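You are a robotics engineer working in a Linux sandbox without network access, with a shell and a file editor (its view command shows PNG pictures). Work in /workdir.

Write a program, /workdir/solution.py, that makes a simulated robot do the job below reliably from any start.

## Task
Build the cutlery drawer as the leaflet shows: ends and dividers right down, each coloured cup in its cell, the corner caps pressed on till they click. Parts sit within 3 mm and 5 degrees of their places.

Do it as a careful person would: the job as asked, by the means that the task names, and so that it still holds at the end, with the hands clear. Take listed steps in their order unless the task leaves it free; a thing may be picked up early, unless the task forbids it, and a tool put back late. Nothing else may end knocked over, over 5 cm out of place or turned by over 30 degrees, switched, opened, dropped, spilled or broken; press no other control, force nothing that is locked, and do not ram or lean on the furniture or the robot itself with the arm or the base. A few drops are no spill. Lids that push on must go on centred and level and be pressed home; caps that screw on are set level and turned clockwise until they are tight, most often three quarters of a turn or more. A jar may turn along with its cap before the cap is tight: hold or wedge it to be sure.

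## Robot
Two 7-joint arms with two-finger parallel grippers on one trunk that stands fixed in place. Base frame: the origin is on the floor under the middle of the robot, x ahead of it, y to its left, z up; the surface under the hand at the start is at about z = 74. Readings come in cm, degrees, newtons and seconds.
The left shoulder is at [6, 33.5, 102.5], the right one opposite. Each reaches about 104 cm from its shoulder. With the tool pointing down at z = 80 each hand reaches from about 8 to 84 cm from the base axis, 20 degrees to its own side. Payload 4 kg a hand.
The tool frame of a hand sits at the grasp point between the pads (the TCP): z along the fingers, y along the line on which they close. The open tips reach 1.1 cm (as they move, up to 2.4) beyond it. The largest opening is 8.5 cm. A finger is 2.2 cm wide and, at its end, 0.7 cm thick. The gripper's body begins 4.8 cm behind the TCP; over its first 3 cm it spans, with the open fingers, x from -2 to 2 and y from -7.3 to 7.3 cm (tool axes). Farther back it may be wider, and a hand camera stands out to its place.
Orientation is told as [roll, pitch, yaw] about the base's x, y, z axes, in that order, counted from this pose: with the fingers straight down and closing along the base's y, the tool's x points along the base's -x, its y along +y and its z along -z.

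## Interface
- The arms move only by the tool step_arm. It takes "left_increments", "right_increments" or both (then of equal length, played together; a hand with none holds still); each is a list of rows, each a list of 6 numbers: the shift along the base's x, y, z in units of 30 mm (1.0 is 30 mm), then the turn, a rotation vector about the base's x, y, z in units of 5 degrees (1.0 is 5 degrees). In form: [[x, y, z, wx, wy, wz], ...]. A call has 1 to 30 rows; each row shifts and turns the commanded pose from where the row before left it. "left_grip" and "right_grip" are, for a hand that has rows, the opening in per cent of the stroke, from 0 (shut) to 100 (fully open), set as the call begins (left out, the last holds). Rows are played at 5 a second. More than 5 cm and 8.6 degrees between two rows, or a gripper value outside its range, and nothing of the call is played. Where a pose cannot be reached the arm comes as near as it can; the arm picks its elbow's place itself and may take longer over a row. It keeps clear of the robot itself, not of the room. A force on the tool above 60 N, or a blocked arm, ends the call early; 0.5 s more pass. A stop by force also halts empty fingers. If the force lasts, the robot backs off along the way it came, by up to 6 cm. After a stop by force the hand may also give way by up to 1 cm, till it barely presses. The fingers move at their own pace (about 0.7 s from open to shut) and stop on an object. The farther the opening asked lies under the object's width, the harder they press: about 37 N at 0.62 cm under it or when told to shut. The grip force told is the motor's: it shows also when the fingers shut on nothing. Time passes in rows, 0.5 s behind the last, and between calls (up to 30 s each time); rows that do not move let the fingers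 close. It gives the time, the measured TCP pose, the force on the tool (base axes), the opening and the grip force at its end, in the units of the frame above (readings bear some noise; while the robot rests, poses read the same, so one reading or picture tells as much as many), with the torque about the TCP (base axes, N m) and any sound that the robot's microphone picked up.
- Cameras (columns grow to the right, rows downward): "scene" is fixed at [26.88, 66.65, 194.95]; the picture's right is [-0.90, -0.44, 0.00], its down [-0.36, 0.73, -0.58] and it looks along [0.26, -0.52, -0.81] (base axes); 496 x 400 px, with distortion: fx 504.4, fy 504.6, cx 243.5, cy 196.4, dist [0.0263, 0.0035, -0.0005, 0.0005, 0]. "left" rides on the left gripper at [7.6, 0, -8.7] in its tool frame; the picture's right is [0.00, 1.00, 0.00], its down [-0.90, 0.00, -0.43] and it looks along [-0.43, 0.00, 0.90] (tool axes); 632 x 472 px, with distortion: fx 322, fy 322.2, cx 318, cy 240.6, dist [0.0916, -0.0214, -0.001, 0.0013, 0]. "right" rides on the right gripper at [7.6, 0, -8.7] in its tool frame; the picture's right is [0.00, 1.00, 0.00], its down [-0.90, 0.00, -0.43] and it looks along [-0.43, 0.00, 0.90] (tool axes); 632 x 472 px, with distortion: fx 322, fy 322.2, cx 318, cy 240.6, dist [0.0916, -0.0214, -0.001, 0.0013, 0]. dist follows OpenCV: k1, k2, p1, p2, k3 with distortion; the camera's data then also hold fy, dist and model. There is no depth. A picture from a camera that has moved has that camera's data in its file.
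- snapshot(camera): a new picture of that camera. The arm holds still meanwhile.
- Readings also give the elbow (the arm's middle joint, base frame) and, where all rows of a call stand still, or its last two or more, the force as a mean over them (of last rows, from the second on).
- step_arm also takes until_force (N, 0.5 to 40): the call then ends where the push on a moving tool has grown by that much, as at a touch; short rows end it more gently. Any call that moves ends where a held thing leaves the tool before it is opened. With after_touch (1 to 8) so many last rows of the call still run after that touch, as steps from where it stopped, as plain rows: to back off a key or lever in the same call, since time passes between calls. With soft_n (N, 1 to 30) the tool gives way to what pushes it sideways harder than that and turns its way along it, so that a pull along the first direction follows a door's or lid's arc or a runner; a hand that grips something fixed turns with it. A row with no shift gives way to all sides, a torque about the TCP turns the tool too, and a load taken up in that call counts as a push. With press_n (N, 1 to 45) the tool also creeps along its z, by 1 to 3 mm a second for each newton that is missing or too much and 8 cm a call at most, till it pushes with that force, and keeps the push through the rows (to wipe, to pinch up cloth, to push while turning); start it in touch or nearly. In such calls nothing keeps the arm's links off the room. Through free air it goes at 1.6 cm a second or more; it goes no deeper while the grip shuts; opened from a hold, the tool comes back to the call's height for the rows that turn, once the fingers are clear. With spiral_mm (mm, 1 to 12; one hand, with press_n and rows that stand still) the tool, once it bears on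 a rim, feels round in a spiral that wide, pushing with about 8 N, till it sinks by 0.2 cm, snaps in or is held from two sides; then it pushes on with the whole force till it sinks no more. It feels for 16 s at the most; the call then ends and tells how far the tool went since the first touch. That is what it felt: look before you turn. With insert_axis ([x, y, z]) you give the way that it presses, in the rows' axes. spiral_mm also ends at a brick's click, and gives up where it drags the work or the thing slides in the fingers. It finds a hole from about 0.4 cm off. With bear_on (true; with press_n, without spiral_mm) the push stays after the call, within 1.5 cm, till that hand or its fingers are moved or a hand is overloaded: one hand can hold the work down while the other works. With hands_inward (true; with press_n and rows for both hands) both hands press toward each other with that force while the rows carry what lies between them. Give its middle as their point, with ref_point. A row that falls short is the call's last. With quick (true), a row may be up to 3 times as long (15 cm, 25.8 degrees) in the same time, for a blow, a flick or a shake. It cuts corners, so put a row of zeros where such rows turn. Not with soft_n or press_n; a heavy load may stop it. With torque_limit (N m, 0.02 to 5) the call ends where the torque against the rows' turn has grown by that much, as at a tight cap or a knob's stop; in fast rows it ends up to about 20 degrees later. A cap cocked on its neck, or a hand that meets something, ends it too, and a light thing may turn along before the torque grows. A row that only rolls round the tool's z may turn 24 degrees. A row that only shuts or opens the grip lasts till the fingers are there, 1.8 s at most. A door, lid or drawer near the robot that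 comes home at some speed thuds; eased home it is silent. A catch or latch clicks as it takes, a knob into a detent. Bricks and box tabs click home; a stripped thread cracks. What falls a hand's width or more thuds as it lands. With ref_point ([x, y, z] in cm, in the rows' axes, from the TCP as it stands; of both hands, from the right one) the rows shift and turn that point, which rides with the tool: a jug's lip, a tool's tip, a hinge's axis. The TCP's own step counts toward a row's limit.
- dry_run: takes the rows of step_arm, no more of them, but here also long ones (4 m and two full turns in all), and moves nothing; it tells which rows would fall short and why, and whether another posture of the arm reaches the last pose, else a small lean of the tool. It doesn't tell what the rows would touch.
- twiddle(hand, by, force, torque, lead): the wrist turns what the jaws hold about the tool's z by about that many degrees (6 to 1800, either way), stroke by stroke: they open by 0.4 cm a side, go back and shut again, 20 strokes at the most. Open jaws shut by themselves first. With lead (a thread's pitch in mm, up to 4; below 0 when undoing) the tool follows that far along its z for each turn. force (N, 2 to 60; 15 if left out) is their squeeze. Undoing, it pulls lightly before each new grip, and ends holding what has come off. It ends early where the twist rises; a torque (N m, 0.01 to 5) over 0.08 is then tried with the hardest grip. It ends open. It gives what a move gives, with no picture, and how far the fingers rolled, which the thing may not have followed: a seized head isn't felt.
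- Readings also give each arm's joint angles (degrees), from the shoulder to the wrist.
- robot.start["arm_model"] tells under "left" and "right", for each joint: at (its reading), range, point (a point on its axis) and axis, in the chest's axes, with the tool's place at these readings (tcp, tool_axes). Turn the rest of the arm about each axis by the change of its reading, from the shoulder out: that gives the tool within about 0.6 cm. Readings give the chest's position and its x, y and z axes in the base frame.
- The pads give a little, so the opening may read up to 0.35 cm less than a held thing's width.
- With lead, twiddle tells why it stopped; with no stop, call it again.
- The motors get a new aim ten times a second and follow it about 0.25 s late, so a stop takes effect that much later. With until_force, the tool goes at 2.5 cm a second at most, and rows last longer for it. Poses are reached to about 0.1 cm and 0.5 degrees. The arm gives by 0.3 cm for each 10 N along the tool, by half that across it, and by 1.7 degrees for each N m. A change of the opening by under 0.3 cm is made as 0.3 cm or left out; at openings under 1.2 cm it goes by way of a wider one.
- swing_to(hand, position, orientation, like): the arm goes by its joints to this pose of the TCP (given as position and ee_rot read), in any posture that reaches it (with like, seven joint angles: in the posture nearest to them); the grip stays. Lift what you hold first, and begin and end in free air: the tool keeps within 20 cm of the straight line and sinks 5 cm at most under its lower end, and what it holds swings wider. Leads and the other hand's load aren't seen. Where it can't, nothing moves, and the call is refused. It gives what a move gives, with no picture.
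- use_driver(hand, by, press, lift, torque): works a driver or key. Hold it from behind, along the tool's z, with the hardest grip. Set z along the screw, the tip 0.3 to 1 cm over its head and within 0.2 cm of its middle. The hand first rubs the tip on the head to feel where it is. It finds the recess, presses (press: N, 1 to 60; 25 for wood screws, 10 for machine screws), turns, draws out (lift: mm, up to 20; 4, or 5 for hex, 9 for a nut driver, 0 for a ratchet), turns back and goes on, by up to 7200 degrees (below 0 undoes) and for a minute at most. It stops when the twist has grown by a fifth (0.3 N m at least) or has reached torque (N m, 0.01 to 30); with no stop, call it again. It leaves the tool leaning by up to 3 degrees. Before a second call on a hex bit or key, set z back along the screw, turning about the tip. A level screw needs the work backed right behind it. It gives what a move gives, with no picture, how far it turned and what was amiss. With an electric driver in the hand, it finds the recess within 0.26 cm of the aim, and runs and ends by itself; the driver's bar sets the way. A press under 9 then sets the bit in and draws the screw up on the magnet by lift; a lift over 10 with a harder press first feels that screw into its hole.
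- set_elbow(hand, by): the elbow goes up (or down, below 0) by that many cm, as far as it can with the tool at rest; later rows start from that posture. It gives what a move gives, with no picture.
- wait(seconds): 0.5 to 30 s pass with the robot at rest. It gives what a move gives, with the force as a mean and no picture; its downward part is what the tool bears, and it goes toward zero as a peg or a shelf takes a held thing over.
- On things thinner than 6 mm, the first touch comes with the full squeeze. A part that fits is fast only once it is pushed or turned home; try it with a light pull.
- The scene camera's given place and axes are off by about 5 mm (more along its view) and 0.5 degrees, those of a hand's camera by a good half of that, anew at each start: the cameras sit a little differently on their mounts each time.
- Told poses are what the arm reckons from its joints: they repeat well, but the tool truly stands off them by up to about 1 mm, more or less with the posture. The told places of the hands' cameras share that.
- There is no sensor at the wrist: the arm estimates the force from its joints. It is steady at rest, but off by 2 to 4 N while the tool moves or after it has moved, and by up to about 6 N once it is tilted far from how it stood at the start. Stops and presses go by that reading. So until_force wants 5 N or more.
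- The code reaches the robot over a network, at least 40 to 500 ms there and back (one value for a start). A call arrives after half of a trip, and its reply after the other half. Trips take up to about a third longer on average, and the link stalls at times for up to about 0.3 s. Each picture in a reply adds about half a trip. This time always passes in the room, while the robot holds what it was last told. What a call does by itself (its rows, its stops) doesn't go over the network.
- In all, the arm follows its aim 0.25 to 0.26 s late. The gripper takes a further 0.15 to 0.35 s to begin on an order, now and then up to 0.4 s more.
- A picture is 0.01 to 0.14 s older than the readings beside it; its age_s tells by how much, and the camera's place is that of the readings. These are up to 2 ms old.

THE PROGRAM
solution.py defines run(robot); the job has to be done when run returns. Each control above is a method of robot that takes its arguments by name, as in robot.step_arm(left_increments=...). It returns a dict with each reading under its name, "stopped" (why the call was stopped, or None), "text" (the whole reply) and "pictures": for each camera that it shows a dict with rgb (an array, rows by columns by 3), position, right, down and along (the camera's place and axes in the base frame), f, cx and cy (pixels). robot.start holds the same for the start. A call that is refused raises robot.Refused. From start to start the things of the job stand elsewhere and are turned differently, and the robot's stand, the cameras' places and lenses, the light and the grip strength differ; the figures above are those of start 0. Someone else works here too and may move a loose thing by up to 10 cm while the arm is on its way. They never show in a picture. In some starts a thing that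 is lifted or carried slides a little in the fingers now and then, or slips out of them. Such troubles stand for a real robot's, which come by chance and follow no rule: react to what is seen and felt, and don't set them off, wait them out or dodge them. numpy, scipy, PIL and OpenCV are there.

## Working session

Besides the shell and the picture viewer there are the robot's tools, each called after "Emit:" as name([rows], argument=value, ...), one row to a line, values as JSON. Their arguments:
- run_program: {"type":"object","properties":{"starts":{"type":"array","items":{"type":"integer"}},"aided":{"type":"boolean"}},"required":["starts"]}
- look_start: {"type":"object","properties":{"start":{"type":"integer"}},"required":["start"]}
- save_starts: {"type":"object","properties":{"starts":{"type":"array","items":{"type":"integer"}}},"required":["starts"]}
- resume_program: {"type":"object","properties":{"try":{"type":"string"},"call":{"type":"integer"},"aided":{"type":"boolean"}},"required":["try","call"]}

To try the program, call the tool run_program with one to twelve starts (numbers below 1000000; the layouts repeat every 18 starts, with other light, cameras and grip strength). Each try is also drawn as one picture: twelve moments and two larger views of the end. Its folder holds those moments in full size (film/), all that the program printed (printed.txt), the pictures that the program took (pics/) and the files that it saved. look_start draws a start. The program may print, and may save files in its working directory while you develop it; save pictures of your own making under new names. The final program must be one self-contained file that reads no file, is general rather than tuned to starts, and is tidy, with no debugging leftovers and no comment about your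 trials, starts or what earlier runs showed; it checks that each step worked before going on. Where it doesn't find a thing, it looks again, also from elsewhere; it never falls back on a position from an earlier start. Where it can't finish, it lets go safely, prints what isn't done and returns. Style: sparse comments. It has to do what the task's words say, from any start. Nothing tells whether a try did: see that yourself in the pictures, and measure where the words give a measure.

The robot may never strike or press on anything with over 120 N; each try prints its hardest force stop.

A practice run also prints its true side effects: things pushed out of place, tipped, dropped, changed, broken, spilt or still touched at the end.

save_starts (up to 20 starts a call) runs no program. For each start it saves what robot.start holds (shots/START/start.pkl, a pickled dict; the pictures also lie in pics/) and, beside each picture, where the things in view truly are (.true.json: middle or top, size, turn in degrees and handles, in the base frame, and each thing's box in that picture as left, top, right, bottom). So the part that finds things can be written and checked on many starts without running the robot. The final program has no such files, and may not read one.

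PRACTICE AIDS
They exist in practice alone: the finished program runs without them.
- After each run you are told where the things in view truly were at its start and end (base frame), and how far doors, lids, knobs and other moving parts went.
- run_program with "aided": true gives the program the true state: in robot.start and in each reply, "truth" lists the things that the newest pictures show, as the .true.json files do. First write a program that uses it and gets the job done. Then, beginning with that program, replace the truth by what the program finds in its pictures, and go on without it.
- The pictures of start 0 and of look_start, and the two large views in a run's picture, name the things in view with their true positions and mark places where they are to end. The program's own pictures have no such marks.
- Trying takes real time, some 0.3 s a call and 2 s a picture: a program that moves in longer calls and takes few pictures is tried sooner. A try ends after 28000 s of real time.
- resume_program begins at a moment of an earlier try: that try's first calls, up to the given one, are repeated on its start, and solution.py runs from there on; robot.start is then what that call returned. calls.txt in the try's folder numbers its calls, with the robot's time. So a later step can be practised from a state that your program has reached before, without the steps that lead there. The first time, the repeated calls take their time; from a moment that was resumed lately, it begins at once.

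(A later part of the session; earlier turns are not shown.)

```bash
cd /workdir/dev; cat src/e_arms.py; cat src/f_plan.py
```

```text
# ---------------------------------------------------------------- the arms

SHOULDER = {"left": np.array([6.0, 33.5, 102.5]), "right": np.array([6.0, -33.5, 102.5])}
SIDE = {"left": 1, "right": -1}
UPPER_ARM, FOREARM, WRIST, STRETCH, OPEN = 42.08, 31.43, 30.95, 72.6, 8.5
PARKING = np.array([30, 58, 106])
HAND_BALLS = np.array([(0, 3, -1, 3), (0, -3, -1, 3), (0, 3, -6, 4), (0, -3, -6, 4), (0, 0, -11, 5.5), (7.5, 0, -10, 4),
                       (-5, 0, -10, 3.5), (0, 0, -18, 5.5), (6, 0, -16, 4.5), (0, 0, -25, 5.5), (0, 0, -31, 6.5)])


class Trouble(Exception):
    pass


def tool_pose(p, twist=0.0, swing=(0, 0, 0)):
    return pose(p, rot(swing) @ rot(Z * twist) @ DOWN)


def twist_and_swing(T):
    axis = np.array([T[1, 2], -T[0, 2], 0.0])
    swing = axis / max(norm(axis), 1e-9) * np.degrees(np.arccos(np.clip(-T[2, 2], -1, 1)))
    return yaw_of(rot(-swing) @ T[:3, :3] @ DOWN), swing


def viewing(target, heading, elevation, distance, roll=0.0):
    """The tool pose whose camera has the target just clear of the fingers."""
    R = rot(Z * heading) @ rot(Y * (elevation - 64.5)) @ DOWN @ MOUNT[:3, :3] @ rot(Z * roll)
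    return pose(np.asarray(target) + distance * (0.17 * R[:, 1] - R[:, 2]), R) @ inv(MOUNT)


def raised(T, height):
    return shift(z=height) @ T


def posture(hand, T):
    """With the elbow up: the shoulder-wrist distance, the wrist's bend, its roll from the stop, and the elbow."""
    span = T[:3, 3] - WRIST * T[:3, 2] - SHOULDER[hand]
    length = norm(span)
    along = min(UPPER_ARM - 0.1, (UPPER_ARM ** 2 - FOREARM ** 2 + length ** 2) / (2 * length))
    up = Z - span * span[2] / length ** 2
    elbow = span * along / length + up / norm(up) * np.sqrt(UPPER_ARM ** 2 - along ** 2)
    back = (elbow - span) @ T[:3, :3] / norm(elbow - span)
    return length, np.degrees(np.arccos(-back[2])), np.degrees(np.arctan2(back[1], back[0])) % 360, SHOULDER[hand] + elbow


def strain(hand, T):
    """How awkward a pose is for an arm; infinite where it is out of reach."""
    length, bend, roll, _ = posture(hand, T)
    spare = 180 - abs(roll - 180)
    if not 26 < length < STRETCH or not 10 < bend < 112 or spare < 16:
        return np.inf
    return (max(0, length - 68) / 3) ** 2 + (max(0, 35 - bend) / 12) ** 2 + (max(0, 70 - spare) / 35) ** 2


def within_reach(hand, T):
    span = T[:3, 3] - WRIST * T[:3, 2] - SHOULDER[hand]
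    excess = norm(span[:2]) - np.sqrt(max(STRETCH ** 2 - span[2] ** 2, 0))
    return shift(*(-span[:2] / norm(span[:2]) * max(excess, 0))) @ T


def balls(hand, T, elbow=None):
    """An arm as spheres: x, y, z and radius."""
    elbow = posture(hand, T)[3] if elbow is None else elbow
    links = np.r_[np.linspace(T[:3, 3] - WRIST * T[:3, 2], elbow, 5)[1:], np.linspace(elbow, SHOULDER[hand], 5)[1:]]
    return np.r_[np.c_[apply(T, HAND_BALLS[:, :3]), HAND_BALLS[:, 3]], np.c_[links, np.full(len(links), 6.0)]]


def ball_gap(A, B):
    return (np.linalg.norm(A[:, None, :3] - B[:, :3], axis=2) - A[:, 3:] - B[:, 3]).min()


def clearance(points, things, most=3.0):
    """The least distance of the points from the things, if under `most`."""
    for thing in things:
        shape, corners = thing.shape, apply(thing.T, thing.shape.corners)
        near = points[points[:, 2] < corners[:, 2].max() + most]
        near = apply(inv(thing.T), near[((near > corners.min(0) - most) & (near < corners.max(0) + most)).all(1)])
        near = near[((near > shape.lo - most) & (near < shape.hi + most)).all(1)]
        if len(near):
            most = min(most, shape.distance(near).min())
        if most <= 0:
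            break
    return most


def between(A, B, step, angle=8.0):
    change = gap(A, B)
    count = int(max(norm(change[:3]) / step, norm(change[3:]) / angle)) + 1
    return [moved(A, change * (i + 1) / count) for i in range(count)]


def rows_of(poses):
    return [(gap(A, B) / (3, 3, 3, 5, 5, 5)).tolist() for A, B in zip(poses, poses[1:])]


class Arm:
    """One arm, its camera and what it holds. Every move starts from the measured pose."""

    def __init__(self, robot, hand, things):
        self.robot, self.hand, self.things = robot, hand, things
        self.camera, self.mate, self.load, self.hold, self.heard = Camera(), None, None, None, ""
        self.read(robot.start)

    def read(self, reply):
        hand = self.hand
        turned = Rotation.from_euler("xyz", reply[hand + "_ee_rot"], degrees=True).as_matrix()
        self.put(pose(reply[hand + "_position"], turned @ DOWN))
        self.width, self.force = reply[hand + "_width"], np.array(reply[hand + "_contact_force"])
        self.roll = 180 - SIDE[hand] * reply[hand + "_joint angles"][6]
        self.elbow = np.array(reply[hand + "_elbow"])
        self.heard += str(reply.get("heard", ""))
        self.clock = reply["clock"]  # dbg

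    def put(self, T):
        self.T = T
        if self.load:
            self.load.T = T @ inv(self.hold)

    def play(self, poses, width=None, **options):
        """Runs through the poses; tells whether something stopped the arm."""
        rows = rows_of([self.T] + poses)
        if width is not None:
            options[self.hand + "_grip"] = float(np.clip(width / OPEN * 100, 0, 100))
        held = self.width
        for first in range(0, len(rows), 30):
            reply = self.robot.step_arm(**{self.hand + "_increments": rows[first:first + 30]}, **options)
            self.read(reply)
            self.mate.read(reply)
            if reply["stopped"] or "heard" in reply: dbg("   ", self.hand, reply["clock"], str(reply["stopped"]).replace("the force on the tool changed by as much as was asked; the commanded pose now lies on the row's line, as far along as the tool got", "force")[:170], reply.get("heard", ""), self.force, self.width)  # dbg
            if self.load and width is None and self.width < held - 0.35:
                lost, self.load = self.load, None
                lost.lost = True
                raise Trouble(f"the {lost.name} slipped out")
            if reply["stopped"]:
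                return True
            if norm(gap(self.T, poses[min(first + 30, len(rows)) - 1])[:3]) > 3:
                dbg("    short", [l for l in reply["text"].split("\n") if "row" in l], reply[self.hand + "_joint angles"])  # dbg
                return True
        return False

    def line(self, goal, step=2.0, rest=1, **options):
        return self.play(between(self.T, goal, step) + [goal] * rest, **options)

    def grip(self, width):
        self.play([self.T] * 2, width)

    def look(self):
        picture = self.robot.snapshot(camera=self.hand)["pictures"][self.hand]
        view = self.last_view = View(picture, self.camera, self.width)
        view.blockers = [(hand_shape(round(self.mate.width, 1)), self.mate.T, 0.3)]
        self.put(view.tool)
        dump(self)  # dbg
        return view

    def imagine(self, T):
        view = copy.copy(self.last_view)
        view.tool, view.error, view.width = T, np.zeros(6), OPEN
        view.blockers = [(hand_shape(round(self.mate.width, 1)), self.mate.T, 0.3)]
        return view

    def obstacles(self):
        return [t for t in self.things if t is not self.load and not t.lost]

    def apart(self, poses):
        """How near the arm and its load come to the other arm."""
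        mate = balls(self.mate.hand, self.mate.T, self.mate.elbow)
        load = apply(inv(self.hold), self.load.shape.skin[::20]) if self.load else np.zeros((1, 3))
        return min(ball_gap(np.r_[balls(self.hand, T), np.c_[apply(T, load), np.zeros(len(load))]], mate) for T in poses)

    def room(self, poses, width):
        """How near the hand and its load come to the things and the table."""
        local = hand_shape(round(width, 1)).skin
        if self.load:
            local = np.r_[local, apply(inv(self.hold), self.load.shape.skin[::3])]
        points = np.vstack([apply(T, local) for T in poses])
        return min(clearance(points, self.obstacles()), points[:, 2].min() - TABLE)

    def can_follow(self, poses):
        some = poses[::-1][::len(poses) // 30 + 1][::-1]
        try:
            return "short" not in self.robot.dry_run(**{self.hand + "_increments": rows_of([self.T] + some)})["text"]
        except self.robot.Refused:
            return False

    def route(self, goal, width):
        """Up, across and down, as low as is safe, with the wrist turning the way its stop allows."""
        (twist, swing), (last_twist, last_swing) = twist_and_swing(self.T), twist_and_swing(goal)
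        spin = last_twist - twist
        spin += 360 * round((posture(self.hand, goal)[2] - self.roll - spin) / 360)
        start, end = self.T[:3, 3], goal[:3, 3]
        near_ends = min(self.room([self.T], width), self.room([goal], width), 1.2) - 0.3
        near_mate = min(self.apart([self.T]) - 0.3, 3)
        for lift, inward, upright in ((0, 0, 0), (3, 0, 0), (3, 0, 1), (7, 0, 0), (3, 10, 0), (7, 8, 1), (12, 0, 0), (8, 10, 0),
                                      (12, 0, 1), (18, 0, 0), (14, 12, 1), (8, 22, 0), (8, 22, 1), (24, 8, 0), (20, 20, 1)):
            ends = np.array([start, end])
            ends[:, 2] = np.maximum(ends[:, 2], min(start[2], end[2]) + lift) if lift < 4 else max(start[2], end[2]) + lift - 3
            turning = abs(spin) + (norm(swing) + norm(last_swing) if upright else norm(last_swing - swing))
            count = int(max((norm(ends[1] - ends[0]) + 2 * inward) / 4, turning / 8)) + 1
            across = [tool_pose(ends[0] + (ends[1] - ends[0]) * s - X * inward * np.sin(np.pi * s), twist + spin * s,
                                (swing + (last_swing - swing) * s) * (1 - upright * np.sin(np.pi * s)))
                      for s in np.linspace(0, 1, count + 1)]
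            across = [within_reach(self.hand, T) for T in across]
            up, down = between(self.T, across[0], 3), between(across[-1], goal, 3)
            if (self.apart(up + across + down) > near_mate and self.room(up + down, width) > near_ends
                    and self.room(across[1:-1] or across, width) > min(2.0, near_ends + 2 * lift)):
                smooth = [T for A, B in zip(across, across[1:]) for T in between(A, B, 4.8, 8.5)]
                path = up + up[-1:] * (lift > 0) + smooth + [across[-1]] * (lift > 0) + down
                if self.can_follow(path):
                    return path
                dbg("    cannot follow", self.hand, lift, inward, upright)  # dbg
        return None

    def follow(self, path, width=None):
        """Goes along a route; tells whether the hand got there."""
        stopped = self.play(path, width)
        if stopped and not self.load:
            self.line(self.T @ shift(z=-2))
        miss = gap(self.T, path[-1])
        if norm(miss[:3]) > 1.0 or norm(miss[3:]) > 3: dbg("    travel miss", self.hand, miss, self.roll, posture(self.hand, path[-1])[:3])  # dbg
        return not stopped and norm(miss[:3]) < 1.0 and norm(miss[3:]) < 3

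    def travel(self, goal, width=None):
        for _ in range(3):
            path = self.route(goal, max(self.width, width or 0))
            if path and self.follow(path + [goal], width):
                return
            if not path and not self.mate.load and not self.mate.parked():
                self.mate.park()
            elif not path and not self.parked() and not self.load:
                self.park()
            elif not path:
                break
        raise Trouble(f"the {self.hand} hand has no free way")

    def parked(self):
        return norm(self.T[:3, 3] - PARKING * (1, SIDE[self.hand], 1)) < 2

    def park(self):
        for _ in range(3):
            if not self.parked():
                goal = tool_pose(PARKING * (1, SIDE[self.hand], 1), 45 * SIDE[self.hand] + np.clip(self.roll, 70, 290))
                back = between(self.T, self.T @ shift(z=-6), 3)
                path = self.route(goal, self.width) or self.apart(back) > 1 and back
                if path:
                    self.follow(path)
# ---------------------------------------------------------------- planning

Grip = collections.namedtuple("Grip", "top width depths opening twists alongs leans")
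Move = collections.namedtuple("Move", "cost arm hold start goal")
GRIPS = {"back": Grip((0, 0, 6.7), 1.2, (3.4,), 3.6, (90, -90), (0,), 45),
         "front": Grip((-2.3, 0, 9.2), 1.6, (2.25,), 3.6, (90, -90), (0,), 45),
         "cross": Grip((0, 0, 5.5), 0.6, (3.4,), 2.2, (0,), (0,), 45),
         "long": Grip((0, 0, 5.5), 0.6, (3.4,), 2.2, (0, 180), (0, 2, -3, -6), 36),
         "cup": Grip((0, 0, 6.6), 5.6, (1.8,), 7.8, (0,), (0,), 45),
         "cap": Grip((0, 0, 1.3), 2.1, (1.1, 0.75), 4.6, (0,), (0,), 36)}
CAP_ROLLS = (0, 9, -9, 18, -18, 27, -27)
LET_GO = 0.9


def alike(thing, T):
    """The poses in which a thing looks the same."""
    count = {"cross": 2, "cup": 4, "cap": 36}.get(thing.kind, 1)
    return [T @ turn(z=360 * i / count) for i in range(count)]


def holds(thing):
    """Tool poses in the thing's axes, leaning about the line on which the fingers close, with a cost for each."""
    grip = GRIPS[thing.kind]
    for twist, along, depth, lean in itertools.product(grip.twists, grip.alongs, grip.depths, range(-grip.leans, grip.leans + 1, 9)):
        slope = np.radians(lean)
        tip = shift(along - 0.5 * depth * np.tan(slope), 0, 1.1 * abs(np.sin(slope)) - depth)
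        hold = pose(grip.top) @ turn(z=twist) @ tip @ pose(R=rot(Y * lean) @ DOWN) @ shift(z=-tip_reach(grip.width))
        yield (lean / 25) ** 2 + 0.4 * abs(along) + grip.depths[0] - depth, hold


def release_poses(thing, seat):
    """Where the fingers may let a thing go for it to end on its seat, with a cost for each."""
    if thing.kind == "cup":
        return [(0, raised(T, GRIPS["cup"].depths[0] + 0.4)) for T in alike(thing, seat)]
    if thing.kind == "cap":
        return [((roll / 9) ** 2, raised(T, 0.1 + 0.017 * abs(roll)) @ turn(x=roll)) for T in alike(thing, seat) for roll in CAP_ROLLS]
    return [(0, T) for T in alike(thing, seat)]


def effort(arm, tool):
    low = strain(arm.hand, tool)
    return low if low == np.inf else (low + strain(arm.hand, raised(tool, 8))) / 2


def fits_in(tool, widths, obstacles, margin=0.1):
    """Whether the hand has room there and on its way down, at these openings."""
    return all(clearance(apply(raised(tool, lift), hand_shape(round(width, 1)).skin), obstacles, 0.8) >= margin + lift / 12
               for width, lift in widths)


def easiest(arm, hold, places, widths, obstacles):
    """The cheapest of the places at which the arm can hold a thing that way."""
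    for cost, T in sorted(((cost + effort(arm, T @ hold), T) for cost, T in places), key=lambda p: p[0]):
        if cost < np.inf and fits_in(T @ hold, widths, obstacles):
            return cost, T
    return np.inf, None


def half_moves(arms, thing, places, picking):
    """For each arm and hold, the easiest of the places to take the thing from, or to let it go at."""
    grip = GRIPS[thing.kind]
    wide = grip.opening if picking else grip.width + LET_GO
    widths = ((wide, 0.25 * (not picking)), (grip.width, 0), (wide, 3))
    obstacles = [t for t in arms[0].things if t is not thing and not t.lost]
    return [(arm, hold, cost, *easiest(arm, hold, places, widths, obstacles)) for arm in arms for cost, hold in holds(thing)]


def plan(arms, thing, goals):
    """The best single move of a thing to one of the goals."""
    takes = half_moves(arms, thing, [(0, T) for T in alike(thing, thing.T)], True)
    puts = half_moves(arms, thing, goals, False)
    return min((Move(cost + take + put, arm, hold, start, goal)
                for (arm, hold, cost, take, start), (*_, put, goal) in zip(takes, puts)), key=lambda m: m.cost)


def plan_relay(arms, thing, goals, spots):
    """The best move to a free spot of the table from which a fresh grip gets the thing to a goal."""
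    grip = GRIPS[thing.kind]
    obstacles = [t for t in arms[0].things if t is not thing and not t.lost]
    takes = [m for m in half_moves(arms, thing, [(0, T) for T in alike(thing, thing.T)], True) if m[3] < np.inf]
    puts = [m for m in half_moves(arms, thing, goals, False) if m[3] < np.inf]
    options = []
    for spot, yaw in itertools.product(spots, range(0, {"cup": 90, "cap": 1}.get(thing.kind, 360), 15)):
        T = standing(*spot, yaw)
        room = clearance(apply(T, thing.shape.skin[::5]), obstacles, 3.0)
        if room > 1.2 and takes and puts:
            legs = [min(((cost + far + effort(arm, A @ hold), arm, hold, end, A) for arm, hold, cost, far, end in leg
                         for A in alike(thing, T)[::1 + 3 * (thing.kind == "cap")]), key=lambda m: m[0]) for leg in (takes, puts)]
            options.append((legs[0][0] + legs[1][0] + 3 - room, legs))
    for cost, legs in sorted(options, key=lambda o: o[0]):
        if cost < np.inf and all(fits_in(A @ hold, ((grip.opening, 0), (grip.opening, 3)), obstacles, 0.4) for _, _, hold, _, A in legs):
            return Move(cost, *legs[0][1:])
    return Move(np.inf, None, None, None, None)


def plan_down(arm, spots):
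    """A free place on the table for what the arm holds."""
    thing, obstacles = arm.load, arm.obstacles()
    places = [standing(*spot, yaw_of(thing.T) + yaw) for spot in spots for yaw in range(0, 360, 30)]
    places = [(norm(gap(thing.T, T)) / 40, T) for T in places if clearance(apply(T, thing.shape.skin[::5]), obstacles, 2.0) > 1.5]
    return easiest(arm, arm.hold, places, ((GRIPS[thing.kind].opening, 0), (GRIPS[thing.kind].opening, 3)), obstacles)[1]
```

```bash
cd /workdir/dev; cat src/g_job.py
```

```text
# ---------------------------------------------------------------- the job

AREA = ((18, 102), (-74, 66))
# target, heading, elevation and distance of the left hand's views; the right hand's are their mirror images
SURVEY = (((64, 12, 78), 15, 58, 44), ((54, 36, 76), 75, 66, 42), ((62, 30, 76), 180, 88, 43),
          ((42, 6, 75), -90, 80, 36), ((60, 12, 78), -90, 60, 44))
PARTS = [("front", "front")] + [(paint + " cup", paint) for paint in CUPS] + [("long divider", "long")] * 2 \
    + [("cross divider", "cross")] * 2 + [("back", "back")] + [("corner cap", "cap")] * 4
IN_HAND = (0.3, 0.3, 0.3, 2.0, 2.0, 2.0)
Step = collections.namedtuple("Step", "name paint seat")


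def steps_of(cups):
    return ([Step("the back", "back", shift(END_AT, 0, FLOOR) @ HALF_TURN), Step("the front", "front", shift(-END_AT, 0, FLOOR))]
            + [Step("a cross divider", "cross", shift(x, 0, FLOOR) @ turn(z=90)) for x in CROSS_AT[::-1]]
            + [Step("a long divider", "long", shift(0, y, FLOOR)) for y in (LONG_AT, -LONG_AT)]
            + [Step(f"the {paint} cup", paint, shift(15.1, y, FLOOR)) for paint, y in zip(cups, (6.4, 0, -6.4))]
            + [Step("a corner cap", "cap", shift(x, y, RIM)) for x in (PIN_X, -PIN_X) for y in (PIN_Y, -PIN_Y)])


def feet(thing):
    """The corners of the foot that goes into the seat."""
    if thing.kind == "cap":
        return np.zeros((1, 3))
    if thing.kind == "front":
        return np.array([(0, -9.65, 0), (0, 9.65, 0)])
    return thing.shape.corners[::2]


def offset_from(thing, T):
    """How far the foot is above that pose, at most and at least, and how far beside it."""
    miss = apply(thing.T, feet(thing)) - apply(T, feet(thing))
    return miss[:, 2].max(), miss[:, 2].min(), np.linalg.norm(miss[:, :2], axis=1).max()


class Builder:
    def __init__(self, robot):
        self.things = []
        self.arms = [Arm(robot, hand, self.things) for hand in HANDS]
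        self.arms[0].mate, self.arms[1].mate = self.arms[::-1]
        self.shell, self.steps, self.spots = None, [], []

    def scene(self):
        return [t for t in self.things if not t.lost]

    def sweep(self, nudge=(0, 0, 0), swing=0):
        """Pictures of the whole table."""
        views = []
        for arm in self.arms:
            side = SIDE[arm.hand]
            arm.mate.park()
            for target, heading, elevation, distance in SURVEY:
                with contextlib.suppress(Trouble):
                    arm.travel(viewing(np.add(target, nudge) * (1, side, 1), (heading + swing) * side, elevation, distance), OPEN)
                    views.append(arm.look())
        self.arms[1].park()
        return views

    def survey(self):
        self.shell = Thing("shell", "shell", None)
        leaflet = Thing("leaflet", "leaflet")
        parts = [Thing(name, "cup" if paint in CUPS else paint, None, paint=paint) for name, paint in PARTS]
        views, cups = [], None
        for nudge, swing in (((0, 0, 0), 0), ((-7, 6, 0), 25), ((4, -6, 0), -20)):
            views += self.sweep(nudge, swing)
            for view in views:
                if not view.camera.error.any():
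                    find_pads(view)
                    fit([view], [], reaches=(3, 2), calibrate=True)
            learn_table(views)
            if not self.things and find(views, self.shell, [shift(z=TABLE)], [], AREA):
                fit(views, [self.shell], reaches=(4, 3, 2), calibrate=True)
                find_leaflet(views, leaflet, self.shell)
                self.things += [self.shell, leaflet]
            for part in parts:
                rest = shift(z=TABLE + 0.5 * (part.kind in ("long", "cross")))
                if self.things and part not in self.things and find(views, part, [rest], self.things, AREA):
                    self.things.append(part)
            cups = self.things and read_plan(views, leaflet, self.things)
            if cups and all(part in self.things for part in parts):
                break
        if not cups:
            raise Trouble("the shell or the leaflet is not to be found")
        for kind, name in (("long", "long stand"), ("cross", "short stand")):
            dividers = [t for t in self.things if t.kind == kind]
            if dividers:
                self.things.append(Thing(name, name, None))
                find_stand(views, self.things[-1], dividers, self.things[:-1])
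        fit(views, [t for t in self.things if t.kind in DABS], self.things, (3, 2, 2), calibrate=True)
        for t in self.things: dbg("found", t.name, t.T[:3, 3], yaw_of(t.T), evidence(views, t, self.things)[1])  # dbg
        dbg("cams", cups, [a.camera.error for a in self.arms])  # dbg
        covered = Delaunay(np.vstack([apply(t.T, t.shape.corners)[:, :2] for t in self.things if t is not leaflet]))
        spots = np.array(list(itertools.product(np.arange(*AREA[0], 3.0), np.arange(*AREA[1], 3.0))))
        self.spots = spots[covered.find_simplex(spots) >= 0]
        self.things += [part for part in parts if part not in self.things]
        self.steps = steps_of(cups)

    def vantages(self, arm, points, facing=None):
        """Poses from which the arm's camera sees the points, the best first."""
        options = []
        for heading, elevation, distance in itertools.product(range(0, 360, 20), (34, 48, 64), (26, 34, 42)):
            T = viewing(points.mean(0), heading, elevation, distance)
            cost = strain(arm.hand, T) + distance / 10 + (elevation / 25 if facing is not None else -elevation / 50)
            if cost < np.inf:
                cost -= 0 if facing is None else 2.5 * abs(facing @ rot(Z * heading) @ X)
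                options.append((cost - 8 * len(arm.imagine(T).visible(points, arm.mate.obstacles())) / len(points), T))
        lower = balls(arm.mate.hand, raised(arm.mate.T, -9 * bool(arm.mate.load)))
        for _, T in sorted(options, key=lambda o: o[0]):
            if min(arm.apart([T]), ball_gap(balls(arm.hand, T), lower)) > 4.5 and arm.room([T], OPEN) > 2.5:
                yield T

    def watch(self, arm, points, facing=None):
        """Brings a camera to bear on the points, if it can get there."""
        for T in itertools.islice(self.vantages(arm, points, facing), 8):
            path = arm.route(T, OPEN)
            if path and arm.follow(path + [T], OPEN):
                dbg("   watch", points.mean(0) - arm.T[:3, 3])  # dbg
                return True
        return False

    def watch_load(self, arm, also=np.zeros((0, 3))):
        """Has the other hand's camera look at the load: a plate from its face, a cap from between the fingers."""
        thing = arm.load
        points = thing.shape.points[::3] if thing.kind == "cap" else thing.shape.corners
        return self.watch(arm.mate, np.r_[apply(thing.T, points), also], arm.T[:3, int(thing.kind != "cap")])

    def search(self, thing):
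        """Looks for a lost thing round where it last was, and then all over the table."""
        views = []
        rests = [shift(z=TABLE)] + [shift(z=TABLE + 0.5)] * (thing.kind in ("long", "cross"))
        if thing.T is not None:
            centre = np.r_[thing.T[:2, 3], TABLE + 3]
            for arm in sorted(self.arms, key=lambda a: norm(SHOULDER[a.hand] - centre)):
                arm.mate.park()
                for heading in (0, 90, -90):
                    T = viewing(centre, heading, 68, 40)
                    path = strain(arm.hand, T) < np.inf and arm.route(T, OPEN)
                    if path and arm.follow(path + [T], OPEN):
                        views.append(arm.look())
                if len(views) > 1 and find(views, thing, rests, self.known(thing), (centre[:2, None] + (-32, 32))):
                    return
        if not find(views + self.sweep(), thing, rests, self.known(thing), AREA):
            raise Trouble(f"the {thing.name} is not to be found")

    def known(self, thing):
        return [t for t in self.scene() if t is not thing and t not in thing.riders]

    def confirm(self, views, thing):
        mark = track(views, thing, self.scene())
        dbg("   seen", len(STATES) - 1, thing.name, thing.T[:3, 3], yaw_of(thing.T), mark)  # dbg
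        if mark < ENOUGH.get(thing.kind, 0.5) - 0.1:
            thing.lost = True
            raise Trouble(f"the {thing.name} is not where it was")

    def pick(self, move, thing):
        arm, grip = move.arm, GRIPS[thing.kind]
        thing.T = move.start
        arm.mate.park()
        arm.travel(raised(thing.T @ move.hold, 11), OPEN)
        self.confirm([arm.look()], thing)
        arm.play([arm.T] * 2 + between(arm.T, raised(thing.T @ move.hold, grip.depths[0] + 1.2), 1.5), grip.opening, until_force=8)
        self.confirm([arm.look()], thing)
        grasp = thing.T @ move.hold
        above = raised(grasp, grip.depths[0] + 0.8)
        arm.play(between(arm.T, above, 0.5) + between(above, grasp, 0.45) + [grasp], until_force=7)
        if norm(gap(arm.T, grasp)[:3]) > 0.4:
            raise Trouble(f"the fingers do not get round the {thing.name}")
        arm.grip(grip.width - (0.45 if thing.kind == "cup" else 0.8))
        dbg("   gripped", arm.width, gap(arm.T, grasp))  # dbg
        if not -0.5 < arm.width - grip.width < 0.3:
            arm.grip(grip.opening)
            raise Trouble(f"the grip on the {thing.name} failed")
        arm.load, arm.hold = thing, move.hold
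        arm.line(raised(arm.T, 3.5), 0.8)

    def measure(self, arm, watched, with_shell=True):
        """Finds the load in the fingers, and the shell, as the holding arm reckons."""
        thing, views = arm.load, [arm.look()] + ([arm.mate.look()] if watched else [])
        views[0].sway, views[-1].sway = (0.1, 0.1), (0.1, 0.1)
        views[0].sway = (0.005, 0.005)
        shell, scene = self.shell, self.scene()
        shell.T, shell.loose = standing(*shell.T[:2, 3], yaw_of(shell.T)), (1, 1, 0.1, 0.12, 0.12, 4)
        if with_shell:
            self.confirm(views, shell)
        across = np.abs(arm.hold[:3, 1]) * (thing.kind != "cap")
        thing.loose = np.r_[0.3 - 0.22 * across, 0.6 + 1.6 * across] if across.any() else (0.2, 0.2, 0.1, 1.5, 1.5, 0.1)
        before = thing.T
        mark = track(views, thing, scene, arm.T @ shift(z=1), (1.0, 0, 1.0, 0, 8 * (thing.kind != "cap"), 0))
        fit(views, [thing] + [shell] * with_shell, scene, (3, 2, 2))
        dbg("   in hand", mark, gap(before, thing.T), views[-1].error)  # dbg
        thing.loose = ON_TABLE
        if mark < 0.35:
            thing.T = before
            raise Trouble(f"the {thing.name} is not to be seen in the fingers")
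        arm.hold = inv(thing.T) @ arm.T

    def set_in(self, arm, goal):
        """Lowers the load to a pose in the shell's axes, stage by stage under both cameras."""
        thing = arm.load
        entry = PIN_TOP - goal[2, 3] if thing.kind == "cap" else RIM - goal[2, 3]
        stages = {"cap": (-0.25,), "cup": (entry - 2, 0), "long": (entry - 0.9, 3.1, 1.6, -0.35)}.get(thing.kind, (entry - 0.9, 2.5, -0.35))

        def aim(height):
            return raised(self.shell.T @ goal, height) @ arm.hold

        arm.travel(aim(entry + 2.2))
        watched = self.watch_load(arm, apply(raised(self.shell.T @ goal, entry + 0.5), feet(thing) * 1.1))
        stopped, tolerance = False, 0.11
        for _ in range(16):
            self.measure(arm, watched)
            high, low, aside = offset_from(thing, self.shell.T @ goal)
            dbg("   at", high, low, aside, gap(thing.T, self.shell.T @ goal))  # dbg
            if high < {"cup": 0.35, "cap": 0.5}.get(thing.kind, 0.14) and aside < 0.35:
                return
            outside = low > entry - 0.15
            if outside and not stopped and high < entry + 1.3 and aside < tolerance and high - low < 2 * tolerance:
                height = stages[0]
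            elif outside:
                height, tolerance = entry + 0.8, tolerance + 0.025
            elif stopped or high - low > 0.5:
                height = high + 0.9
            else:
                height = next(h for h in stages if h < low - 0.6 or h == stages[-1])
            if strain(arm.hand, aim(height)) == np.inf and posture(arm.hand, aim(height))[0] > STRETCH + 0.7:
                raise Trouble(f"the place of the {thing.name} is out of reach")
            if height > high - 0.2 or height > entry:
                arm.line(aim(height), 0.8, 2)
                stopped = False
            else:
                brink = aim(max(height + 0.9, 0.4) if height + 0.9 < low else low)
                stopped = arm.play(between(arm.T, brink, 0.45) + between(brink, aim(height), 0.15) + [aim(height)], until_force=8)
        raise Trouble(f"the {thing.name} does not go in")

    def let_go(self, arm):
        thing, arm.load = arm.load, None
        arm.grip(GRIPS[thing.kind].width + LET_GO)
        arm.play(between(arm.T, raised(arm.T, 4), 0.8) + between(raised(arm.T, 4), within_reach(arm.hand, raised(arm.T, 9)), 2))

    def put_down(self, arm, T):
        thing = arm.load
        arm.travel(raised(T, 3) @ arm.hold)
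        with contextlib.suppress(Trouble):
            self.measure(arm, self.watch_load(arm), False)
        arm.line(raised(T, 0.8) @ arm.hold, 0.45, until_force=8)
        arm.line(raised(T, -0.25) @ arm.hold, 0.15, until_force=6)
        self.let_go(arm)
        thing.T = T

    def inspect(self, views, thing, seat):
        """Finds a thing at its seat; tells how far above and beside it it is."""
        shell, scene = self.shell, self.scene()
        for view in views:
            view.sway = (0.07, 0.07)
        thing.T, thing.loose = shell.T @ seat, IN_HAND[:5] + (0.1 if thing.kind == "cap" else 2.0,)
        self.confirm(views, shell)
        thing.T = shell.T @ seat
        mark = track(views, thing, scene, thing.T, (0.4, 0.4, 1.2, 0, 0, 0))
        fit(views, [shell, thing], scene, (3, 2, 2))
        high, _, aside = offset_from(thing, shell.T @ seat)
        thing.loose = ON_TABLE
        dbg("   inspect", thing.name, mark, high, aside, gap(shell.T @ seat, thing.T))  # dbg
        if mark < 0.35:
            thing.lost = True
            raise Trouble(f"the {thing.name} is not in its place")
        return high, aside

    def press(self, thing, spot, force):
        """Pushes straight down on a spot of a thing with the shut fingertips."""
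        options = []
        for arm, twist, lean, heading in itertools.product(self.arms, range(0, 360, 30), (0, 12, 24, 36), (-30, 0, 30)):
            R = rot(rot(Z * heading) @ Y * -lean) @ rot(Z * (twist + yaw_of(self.shell.T))) @ DOWN
            tip = np.r_[np.clip(-R[2, :2] / 0.15, -1, 1) * (0.75, 0.6), tip_reach(0)]
            hold = pose(R=R) @ shift(*-tip)
            options.append((effort(arm, pose(apply(thing.T, spot)) @ hold) + (lean / 15) ** 2 + 0.3 * arm.parked(), arm, hold))
        others = [t for t in self.scene() if t is not thing]
        for cost, arm, hold in sorted(options, key=lambda o: o[0]):
            if cost < np.inf and fits_in(pose(apply(thing.T, spot)) @ hold, ((0, 0), (0, 3)), others, 0.2):
                break
        else:
            raise Trouble(f"the {thing.name} cannot be pressed")
        arm.travel(pose(apply(thing.T, spot) + Z * 7) @ hold, 4.5)
        within = inv(self.shell.T) @ thing.T
        self.confirm([arm.look()], self.shell)
        thing.T = self.shell.T @ within
        touch = pose(apply(thing.T, spot)) @ hold
        arm.play([arm.T] * 3 + between(arm.T, raised(touch, 0.9), 1.0) + [raised(touch, 0.9)], 0)
        arm.heard = ""
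        for limit in force:
            arm.play(between(arm.T, raised(touch, 0.5), 0.3) + between(raised(touch, 0.5), raised(touch, -2.2), 0.11), until_force=limit)
            dbg("   pressed", limit, gap(touch, arm.T)[:3], arm.force)  # dbg
            arm.line(raised(arm.T, 1.8), 0.6)
            if arm.heard:
                break
        arm.line(within_reach(arm.hand, raised(touch, 8)), width=OPEN / 2)
        return arm

    def fetch(self, step):
        """Takes up a part for this step, by way of a fresh grip on the table if one grip cannot do."""
        for _ in range(3):
            loose = [t for t in self.things if t.paint == step.paint and t not in self.shell.riders]
            if all(t.lost for t in loose):
                self.search(loose[0])
            goals = release_poses(loose[0], self.shell.T @ step.seat)
            move, thing = min(((plan(self.arms, t, goals), t) for t in loose if not t.lost), key=lambda m: m[0].cost)
            relay = plan_relay(self.arms, thing, goals, self.spots) if move.cost > 6 else move
            dbg(" plan", step.name, move.cost, relay.cost, relay.arm and relay.arm.hand)  # dbg
            if relay.cost + 3 < move.cost:
                self.pick(relay, thing)
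                self.put_down(relay.arm, relay.goal)
            elif move.cost < np.inf:
                goal = inv(self.shell.T) @ move.goal
                self.pick(move, thing)
                return move.arm, goal
            else:
                break
        raise Trouble(f"there is no way to bring {step.name} to its place")

    def install(self, step):
        if self.shell.lost:
            self.search(self.shell)
        arm, goal = self.fetch(step)
        thing = arm.load
        seat = min(alike(thing, step.seat), key=lambda T: norm(gap(T, goal)[3:]))
        arm.heard = ""
        self.set_in(arm, goal)
        self.let_go(arm)
        clicked = "snap" in arm.heard
        high, aside = self.inspect([a.look() for a in self.arms if not a.parked()], thing, seat)
        arm.mate.park()
        if thing.kind == "cap" and not clicked:
            thing.T = self.shell.T @ raised(seat, 0.1)
            clicked = "snap" in self.press(thing, (0, 0, 1.3), (28, 40)).heard
            dbg("   clicked", clicked)  # dbg
        thing.seat = inv(self.shell.T) @ thing.T
        self.shell.riders.append(thing)

    def recover(self):
        """Frees the hands."""
        for arm in self.arms:
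            if arm.load:
                arm.mate.park()
                arm.line(within_reach(arm.hand, raised(arm.T, max(0, TABLE + 10 - arm.load.T[2, 3]))), 1.0, until_force=15)
                move = plan_down(arm, self.spots)
                if move is not None:
                    self.put_down(arm, move)
        for arm in self.arms:
            arm.park()

    def build(self):
        self.survey()
        for step in self.steps:
            for _ in range(2):
                checkpoint(self, step)  # dbg
                try:
                    self.install(step)
                    break
                except Trouble as trouble:
                    print(f"{step.name}: {trouble}")
                    dbg("!!", trouble)  # dbg
                    with contextlib.suppress(Trouble):
                        self.recover()
            else:
                return
        for arm in self.arms:
            arm.park()


def run(robot):
    Builder(robot).build()
```

```bash
cd /workdir/dev; cat off.py rep.py d1.py t7.py t12.py sub.py tail_drop.py r1.py; ls ../runs | tail -40
```

```text
# offline helpers: exec the sources, load survey data with truth
import os
os.environ['OMP_NUM_THREADS']='1'; os.environ['OPENBLAS_NUM_THREADS']='1'
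import glob
exec(''.join(open(f).read() for f in ['src/a_base.py','dbghead.py']+sorted(glob.glob('src/[b-z]_*.py'))))
exec(open('dbg.py').read())
cv2.setNumThreads(1)
KIND={'drawer shell':'shell','drawer back':'back','cutlery drawer front':'front','cross divider':'cross','long divider':'long','drawer cup':'cup','corner cap':'cap','long stand':'long stand','short stand':'short stand'}
SURVEYS=sorted(glob.glob('../runs/01[89]_*')+glob.glob('../runs/020_*'),key=lambda d:int(d.split('start')[1])%18)
def truth(layout):
    th={}
    for f in sorted(glob.glob(f'../shots/{layout}/pics/*.true.json')):
        for t in json.load(open(f))['things']: th[(t['name'],tuple(t['centre']))]=t
    out=[]
    for a in th.values():
        k=KIND[a['name']]; T=standing(a['centre'][0],a['centre'][1],a['yaw'],a['foot_top_z'][0])
        if k=='front': T=T@shift(2.9)
        out.append(Thing(k,k,T))
    return out
def survey_views(d,first=1):
    cams={h:Camera() for h in HANDS}; vs=[]
    for f in sorted(glob.glob(d+'/pics/*.png')):
        h=f.split('_')[-1][:-4]
        if h=='scene' or int(os.path.basename(f)[:3])<first: continue
        vs.append(View(loadpic(f),cams[h],8.5)); vs[-1].file=f
        if not cams[h].error.any(): find_pads(vs[-1]); fit(vs[-1:],[],reaches=(3,2),calibrate=True)
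    return vs[:8] if first else vs[:10]
exec(open('off.py').read())
def load(run):
    global ST,MK,FILES
    d=glob.glob('../runs/'+run)[0]
    ST,MK=pickle.load(open(d+'/state.pkl','rb'))
    FILES=[f for f in sorted(glob.glob(d+'/pics/*.png'),key=lambda f:int(os.path.basename(f).split('_')[0])) if not os.path.basename(f).startswith('000')]
    return len(ST),len(FILES)
def thaw(fr):
    W=[]
    for s in fr:
        t=Thing(s['name'],s['kind'],s['T'],paint=s['paint']); t.lost=s['lost']; t.seat=s['seat']; W.append(t)
    for t,s in zip(W,fr):
        if s['rider']: W[0].riders.append(t)
    return W
def view(i):
    s=ST[i]; c=Camera(); c.error=s['error']; c.table_tone=s['tone']
    v=View(loadpic(FILES[i]),c,s['width']); v.blockers=[(hand_shape(round(s['mate'][1],1)),s['mate'][0],0.3)]
    return v
def crop(v,things,scene,at,size=150,scale=3):
    im=overlay(v,things,scene,scale)[::-1,::-1]; u=(v.project(np.array([at]))[0][0]*scale).astype(int); h=int(size*scale/2)
    im=cv2.copyMakeBorder(im,h,h,h,h,cv2.BORDER_CONSTANT); u=np.clip(u,0,(632*scale-1,472*scale-1)).astype(int)
    return np.ascontiguousarray(im[u[1]:u[1]+2*h,u[0]:u[0]+2*h][::-1,::-1])
exec(open('rep.py').read())
DEBUG=len(sys.argv)>3
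ims=[]
for s in eval(sys.argv[1]):
    load(f'025_start{s}')
    for k,at,a,b in pickle.load(open(f'../runs/025_start{s}/drops.pkl','rb')):
        W=thaw(ST[a]['things']); t=W[k]
        if t.kind not in sys.argv[2].split(',') and sys.argv[2]!='all': continue
        vs=[view(i) for i in range(a,b)]; known=[w for w in W if not w.lost]; t0=time.time()
        B=[w.T for w in known]; follow_knocks(vs,known,apply(standing(*at[:2,3],yaw_of(at)),t.shape.skin[::9])); print([(w.name,w.lost,gap(b,w.T).round(1)) for w,b in zip(known,B) if w.T is not b or w.lost] or '',end=''); known=[w for w in known if not w.lost]
        ok=find(vs,t,tumbles(t,(0,1.5) if t.kind in('long','cross','back') else (0,)),known,at[:2,3,None]+(-22,22),12,True)
        print(s,a,t.name,ok,round(t.score,2),apply(t.T,t.shape.middle).round(1),round(yaw_of(t.T)),round(tilt_of(t.T)),'t',round(time.time()-t0,1),flush=True)
        c=apply(t.T,t.shape.middle); v=max(vs,key=lambda v:len(outline(v,t,known)[0])); sz={'cap':50,'cup':130,'long':380}.get(t.kind,260)
        im=cv2.resize(crop(v,[t],known+[t],c,sz,300/sz),(300,300)); cv2.putText(im,f'{s} {a} {t.score:.2f} {tilt_of(t.T):.0f}',(3,15),0,0.5,(255,0,0),1); ims.append(im)
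sheet(ims,min(6,len(ims)),'../pics/z'+os.environ.get('Z','')+'.png')
exec(open('off.py').read())
DEBUG=len(sys.argv)>2
AREA=((18,102),(-74,66))
for L in eval(sys.argv[1]):
    t0=time.time(); vs=survey_views(SURVEYS[L]); W=truth(L); learn_table(vs); known=[]; out=[]
    for name,kind,z in [('shell','shell',0),('front','front',0),('teal','cup',0),('yellow','cup',0),('red','cup',0),('long','long',.5),('long','long',.5),('cross','cross',.5),('cross','cross',.5),('back','back',0)]+[('cap','cap',0)]*4:
        t=Thing(name,kind,None,paint=name); t1=time.time()
        ok=find(vs,t,[shift(z=TABLE+z)],known,AREA); m=0
        w=min((w for w in W if w.kind==kind),key=lambda w:norm(w.T[:3,3]-t.T[:3,3]))
        e=norm(w.T[:3,3]-t.T[:3,3]); ye=wrap(yaw_of(w.T)-yaw_of(t.T),{'cup':90,'cross':180,'cap':0.01}.get(kind,360))
        out.append(f"{name[:3]} {t.score:.2f}"+(f"/{m:.0f}" if m else '')+(f" !!{e:.1f},{ye:.0f}" if e>0.4 or abs(ye)>4.5 else ''))
        if ok: known.append(t)
        if kind=='shell':
            fit(vs,known,reaches=(4,3,2),calibrate=True)
            lf=Thing('leaflet','leaflet',None,loose=(1,1,.2,3,.2,3)); find_leaflet(vs,lf,known[0]); known.append(lf)
    for k,sk in (('long','long stand'),('cross','short stand')):
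        st=Thing(sk,sk,None); find_stand(vs,st,[t for t in known if t.kind==k],known); known.append(st)
        w=[w for w in W if w.kind==sk][0]; e=norm(w.T[:3,3]-st.T[:3,3])
        if e>0.4: out.append(f'!!{sk} {e:.1f}')
    print(L,' '.join(out),'| LF',np.round(lf.T[:3,3]-known[0].T[:3,3],1),round(yaw_of(lf.T),1),round(tilt_of(lf.T),1),read_plan(vs,lf,known),'t',round(time.time()-t0),flush=True)
    pickle.dump((known,lf,[v.camera.error for v in (vs[0],vs[-1])]),open(f'/tmp/found{L}.pkl','wb'))
exec(open('off.py').read())
from scipy.spatial import Delaunay
class FA:
    def __init__(s,h,things): s.hand=h; s.things=things
SEATS=[('back',shift(END_AT,0,FLOOR)@HALF_TURN),('front',shift(-END_AT,0,FLOOR))]+[('cross',shift(x,0,FLOOR)@turn(z=90)) for x in CROSS_AT[::-1]]+[('long',shift(0,y,FLOOR)) for y in (3.2,-3.2)]+[(c,shift(15.1,y,FLOOR)) for c,y in zip(CUPS,(6.4,0,-6.4))]+[('cap',shift(x,y,RIM)) for x in (PIN_X,-PIN_X) for y in (PIN_Y,-PIN_Y)]
def desc(m,t):
    if m.cost==np.inf: return 'INF'
    return f"{m.arm.hand[0]}{m.cost:.1f}"+(f"l{tilt_of(m.hold@turn(x=180)):.0f}" if tilt_of(m.hold@turn(x=180))>20 else '')+(f"r{tilt_of(m.goal):.0f}" if tilt_of(m.goal)>3 else '')
for L in eval(sys.argv[1]):
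    t0=time.time(); known,lf,errs=pickle.load(open(f'/tmp/found{L}.pkl','rb'))
    W=[t for t in known if t.kind!='cap']+[w for w in truth(L) if w.kind=='cap']
    for w in W: w.lost=False
    arms=[FA(h,W) for h in HANDS]; shell=W[0]; left=list(W); out=[]
    hull=Delaunay(np.vstack([apply(w.T,w.shape.corners)[:,:2] for w in W if w.kind!='leaflet']))
    spots=np.stack(np.meshgrid(np.arange(30,95,3.),np.arange(-60,60,3.)),-1).reshape(-1,2); spots=spots[hull.find_simplex(spots)>=0]
    for paint,seat in SEATS:
        c=[t for t in left if t.paint==paint]
        if not c: out.append(paint+' none'); continue
        ms=[(plan(arms,t,release_poses(t,shell.T@seat)),t) for t in c]; m,t=min(ms,key=lambda x:x[0].cost); s=paint[:3]+' '+desc(m,t)
        if m.cost>9:
            r=plan_relay(arms,t,release_poses(t,shell.T@seat),spots); s+='>RELAY '+desc(r,t)
            if r.cost<np.inf: s+=str(np.round(r.goal[:2,3]))
        out.append(s); t.T=shell.T@seat; left.remove(t)
    print(L,np.round(shell.T[:2,3]),round(yaw_of(shell.T)),' '.join(out),round(time.time()-t0),flush=True)
def sub(f,a,b):
    s=open(f).read(); assert s.count(a)==1,(f,s.count(a),a); open(f,'w').write(s.replace(a,b))
def between_marks(f,a,z,b):
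    s=open(f).read(); i=s.index(a); j=s.index(z,i) if z else len(s); open(f,'w').write(s[:i]+b+s[j:])
A,B,C,D,E,F,G=['src/'+n+'.py' for n in 'a_base b_shapes c_fit d_find e_arms f_plan g_job'.split()]


def run(robot):
    b = Builder(robot); b.survey()
    rng = np.random.default_rng(int(abs(b.shell.T[0, 3]) * 1000))
    DROPS = []
    L, R = b.arms
    for k in (9, 11, 12, 6, 8, 2, 4, 0, 1):
        step = b.steps[k]
        try:
            loose = [t for t in b.things if t.paint == step.paint and not t.lost]
            goals = release_poses(loose[0], b.shell.T @ step.seat)
            move, thing = min(((plan(b.arms, t, goals), t) for t in loose), key=lambda m: m[0].cost)
            if move.cost == np.inf:
                move = plan_relay(b.arms, thing, goals, b.spots)
            b.pick(move, thing); arm = move.arm
            if k == 9:
                T0 = arm.T
                s = SIDE[arm.hand]
                arm.travel(tool_pose((55, 8 * s, 108), 180 + 0 * s, (-60 * s, 0, 0)))
                c = apply(thing.T, (0, 0, 0.6))
                for el in (10, 30):
                    T = viewing(c, 90 * s, el, 20)
                    with contextlib.suppress(Trouble):
                        arm.mate.travel(T, OPEN); arm.mate.look(); dbg('underside', len(STATES) - 1, c)
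                arm.mate.park(); arm.travel(T0)
            path = arm.route(raised(move.goal, 9 if k < 9 else 3) @ arm.hold, arm.width)
            n = min(int(rng.integers(3, 8)), len(path) - 3)
            arm.play(path[:n - 2]); arm.load = None; thing.lost = True
            at = path[n] @ inv(arm.hold)
            arm.play(path[n - 2:n + 3], arm.width + 1.5)
            arm.line(within_reach(arm.hand, raised(arm.T, 8)))
            centre = np.r_[at[:2, 3], TABLE + 2]; first = len(STATES)
            for a in sorted(b.arms, key=lambda a: norm(SHOULDER[a.hand] - centre))[:1]:
                a.mate.park()
                for heading, el in ((0, 60), (90, 60), (-90, 60), (180, 80), (45 * SIDE[a.hand], 45), (-45 * SIDE[a.hand], 45)):
                    T = viewing(centre, heading, el, 36)
                    p = strain(a.hand, T) < np.inf and a.route(T, OPEN)
                    if p and a.follow(p + [T], OPEN): a.look()
            DROPS.append((b.things.index(thing), at, first, len(STATES))); pickle.dump(DROPS, open('drops.pkl', 'wb'))
            dbg('dropped', step.name, n, at[:3, 3], first, len(STATES), arm.heard); arm.heard = ''
        except Trouble as t:
            dbg('!!', t)
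            for a in b.arms:
                if a.load: a.load.lost = True; a.load = None; a.grip(OPEN)
    for a in b.arms: a.park()
    for d, lean in ((12, 45), (7, 45), (5, 45), (3.5, 45), (3.5, 35), (3.5, 25)):
        TL = tool_pose((55 + d / 2, 0.5, 105), 180, (-lean, 0, 0)); TR = tool_pose((55 - d / 2, -0.5, 105), 90, (lean, 0, 0))
        if d == 12:
            L.travel(TL @ shift(z=-12), 7.5); R.travel(TR @ shift(z=-12), 2.2)
        L.line(TL, 1.0, 2, until_force=10); R.line(TR, 1.0, 2, until_force=10)
        dbg('meet', d, lean, gap(TL, L.T), gap(TR, R.T), L.force, R.force, L.apart([L.T]))
exec(open('rep.py').read())
ims=[]
for run,i in eval(sys.argv[1]):
    load(run)
    W=thaw(ST[i+2]['things']); vs=[view(i),view(i+1)]
    t=W[ST[i]['load']]; t.T=vs[0].tool@inv(ST[i+2]['hold'])
    for v,sz in zip(vs,(200,100)): ims.append(crop(v,[t,W[0]],W,t.T[:3,3],sz,300//sz*1.0 if sz==100 else 1.5))
sheet(ims[::2]+ims[1::2],len(ims)//2)
018_start0
018_start3
019_start19
019_start20
019_start22
019_start23
019_start24
019_start25
019_start26
019_start27
020_start28
020_start29
020_start30
020_start31
020_start32
020_start33
020_start34
020_start35
021_start8
022_start8
023_start2
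023_start3
023_start4
023_start5
023_start7
023_start8
024_start36
024_start37
024_start38
024_start39
024_start40
024_start41
024_start42
024_start43
025_start2
025_start3
025_start4
025_start5
025_start7
025_start8
```

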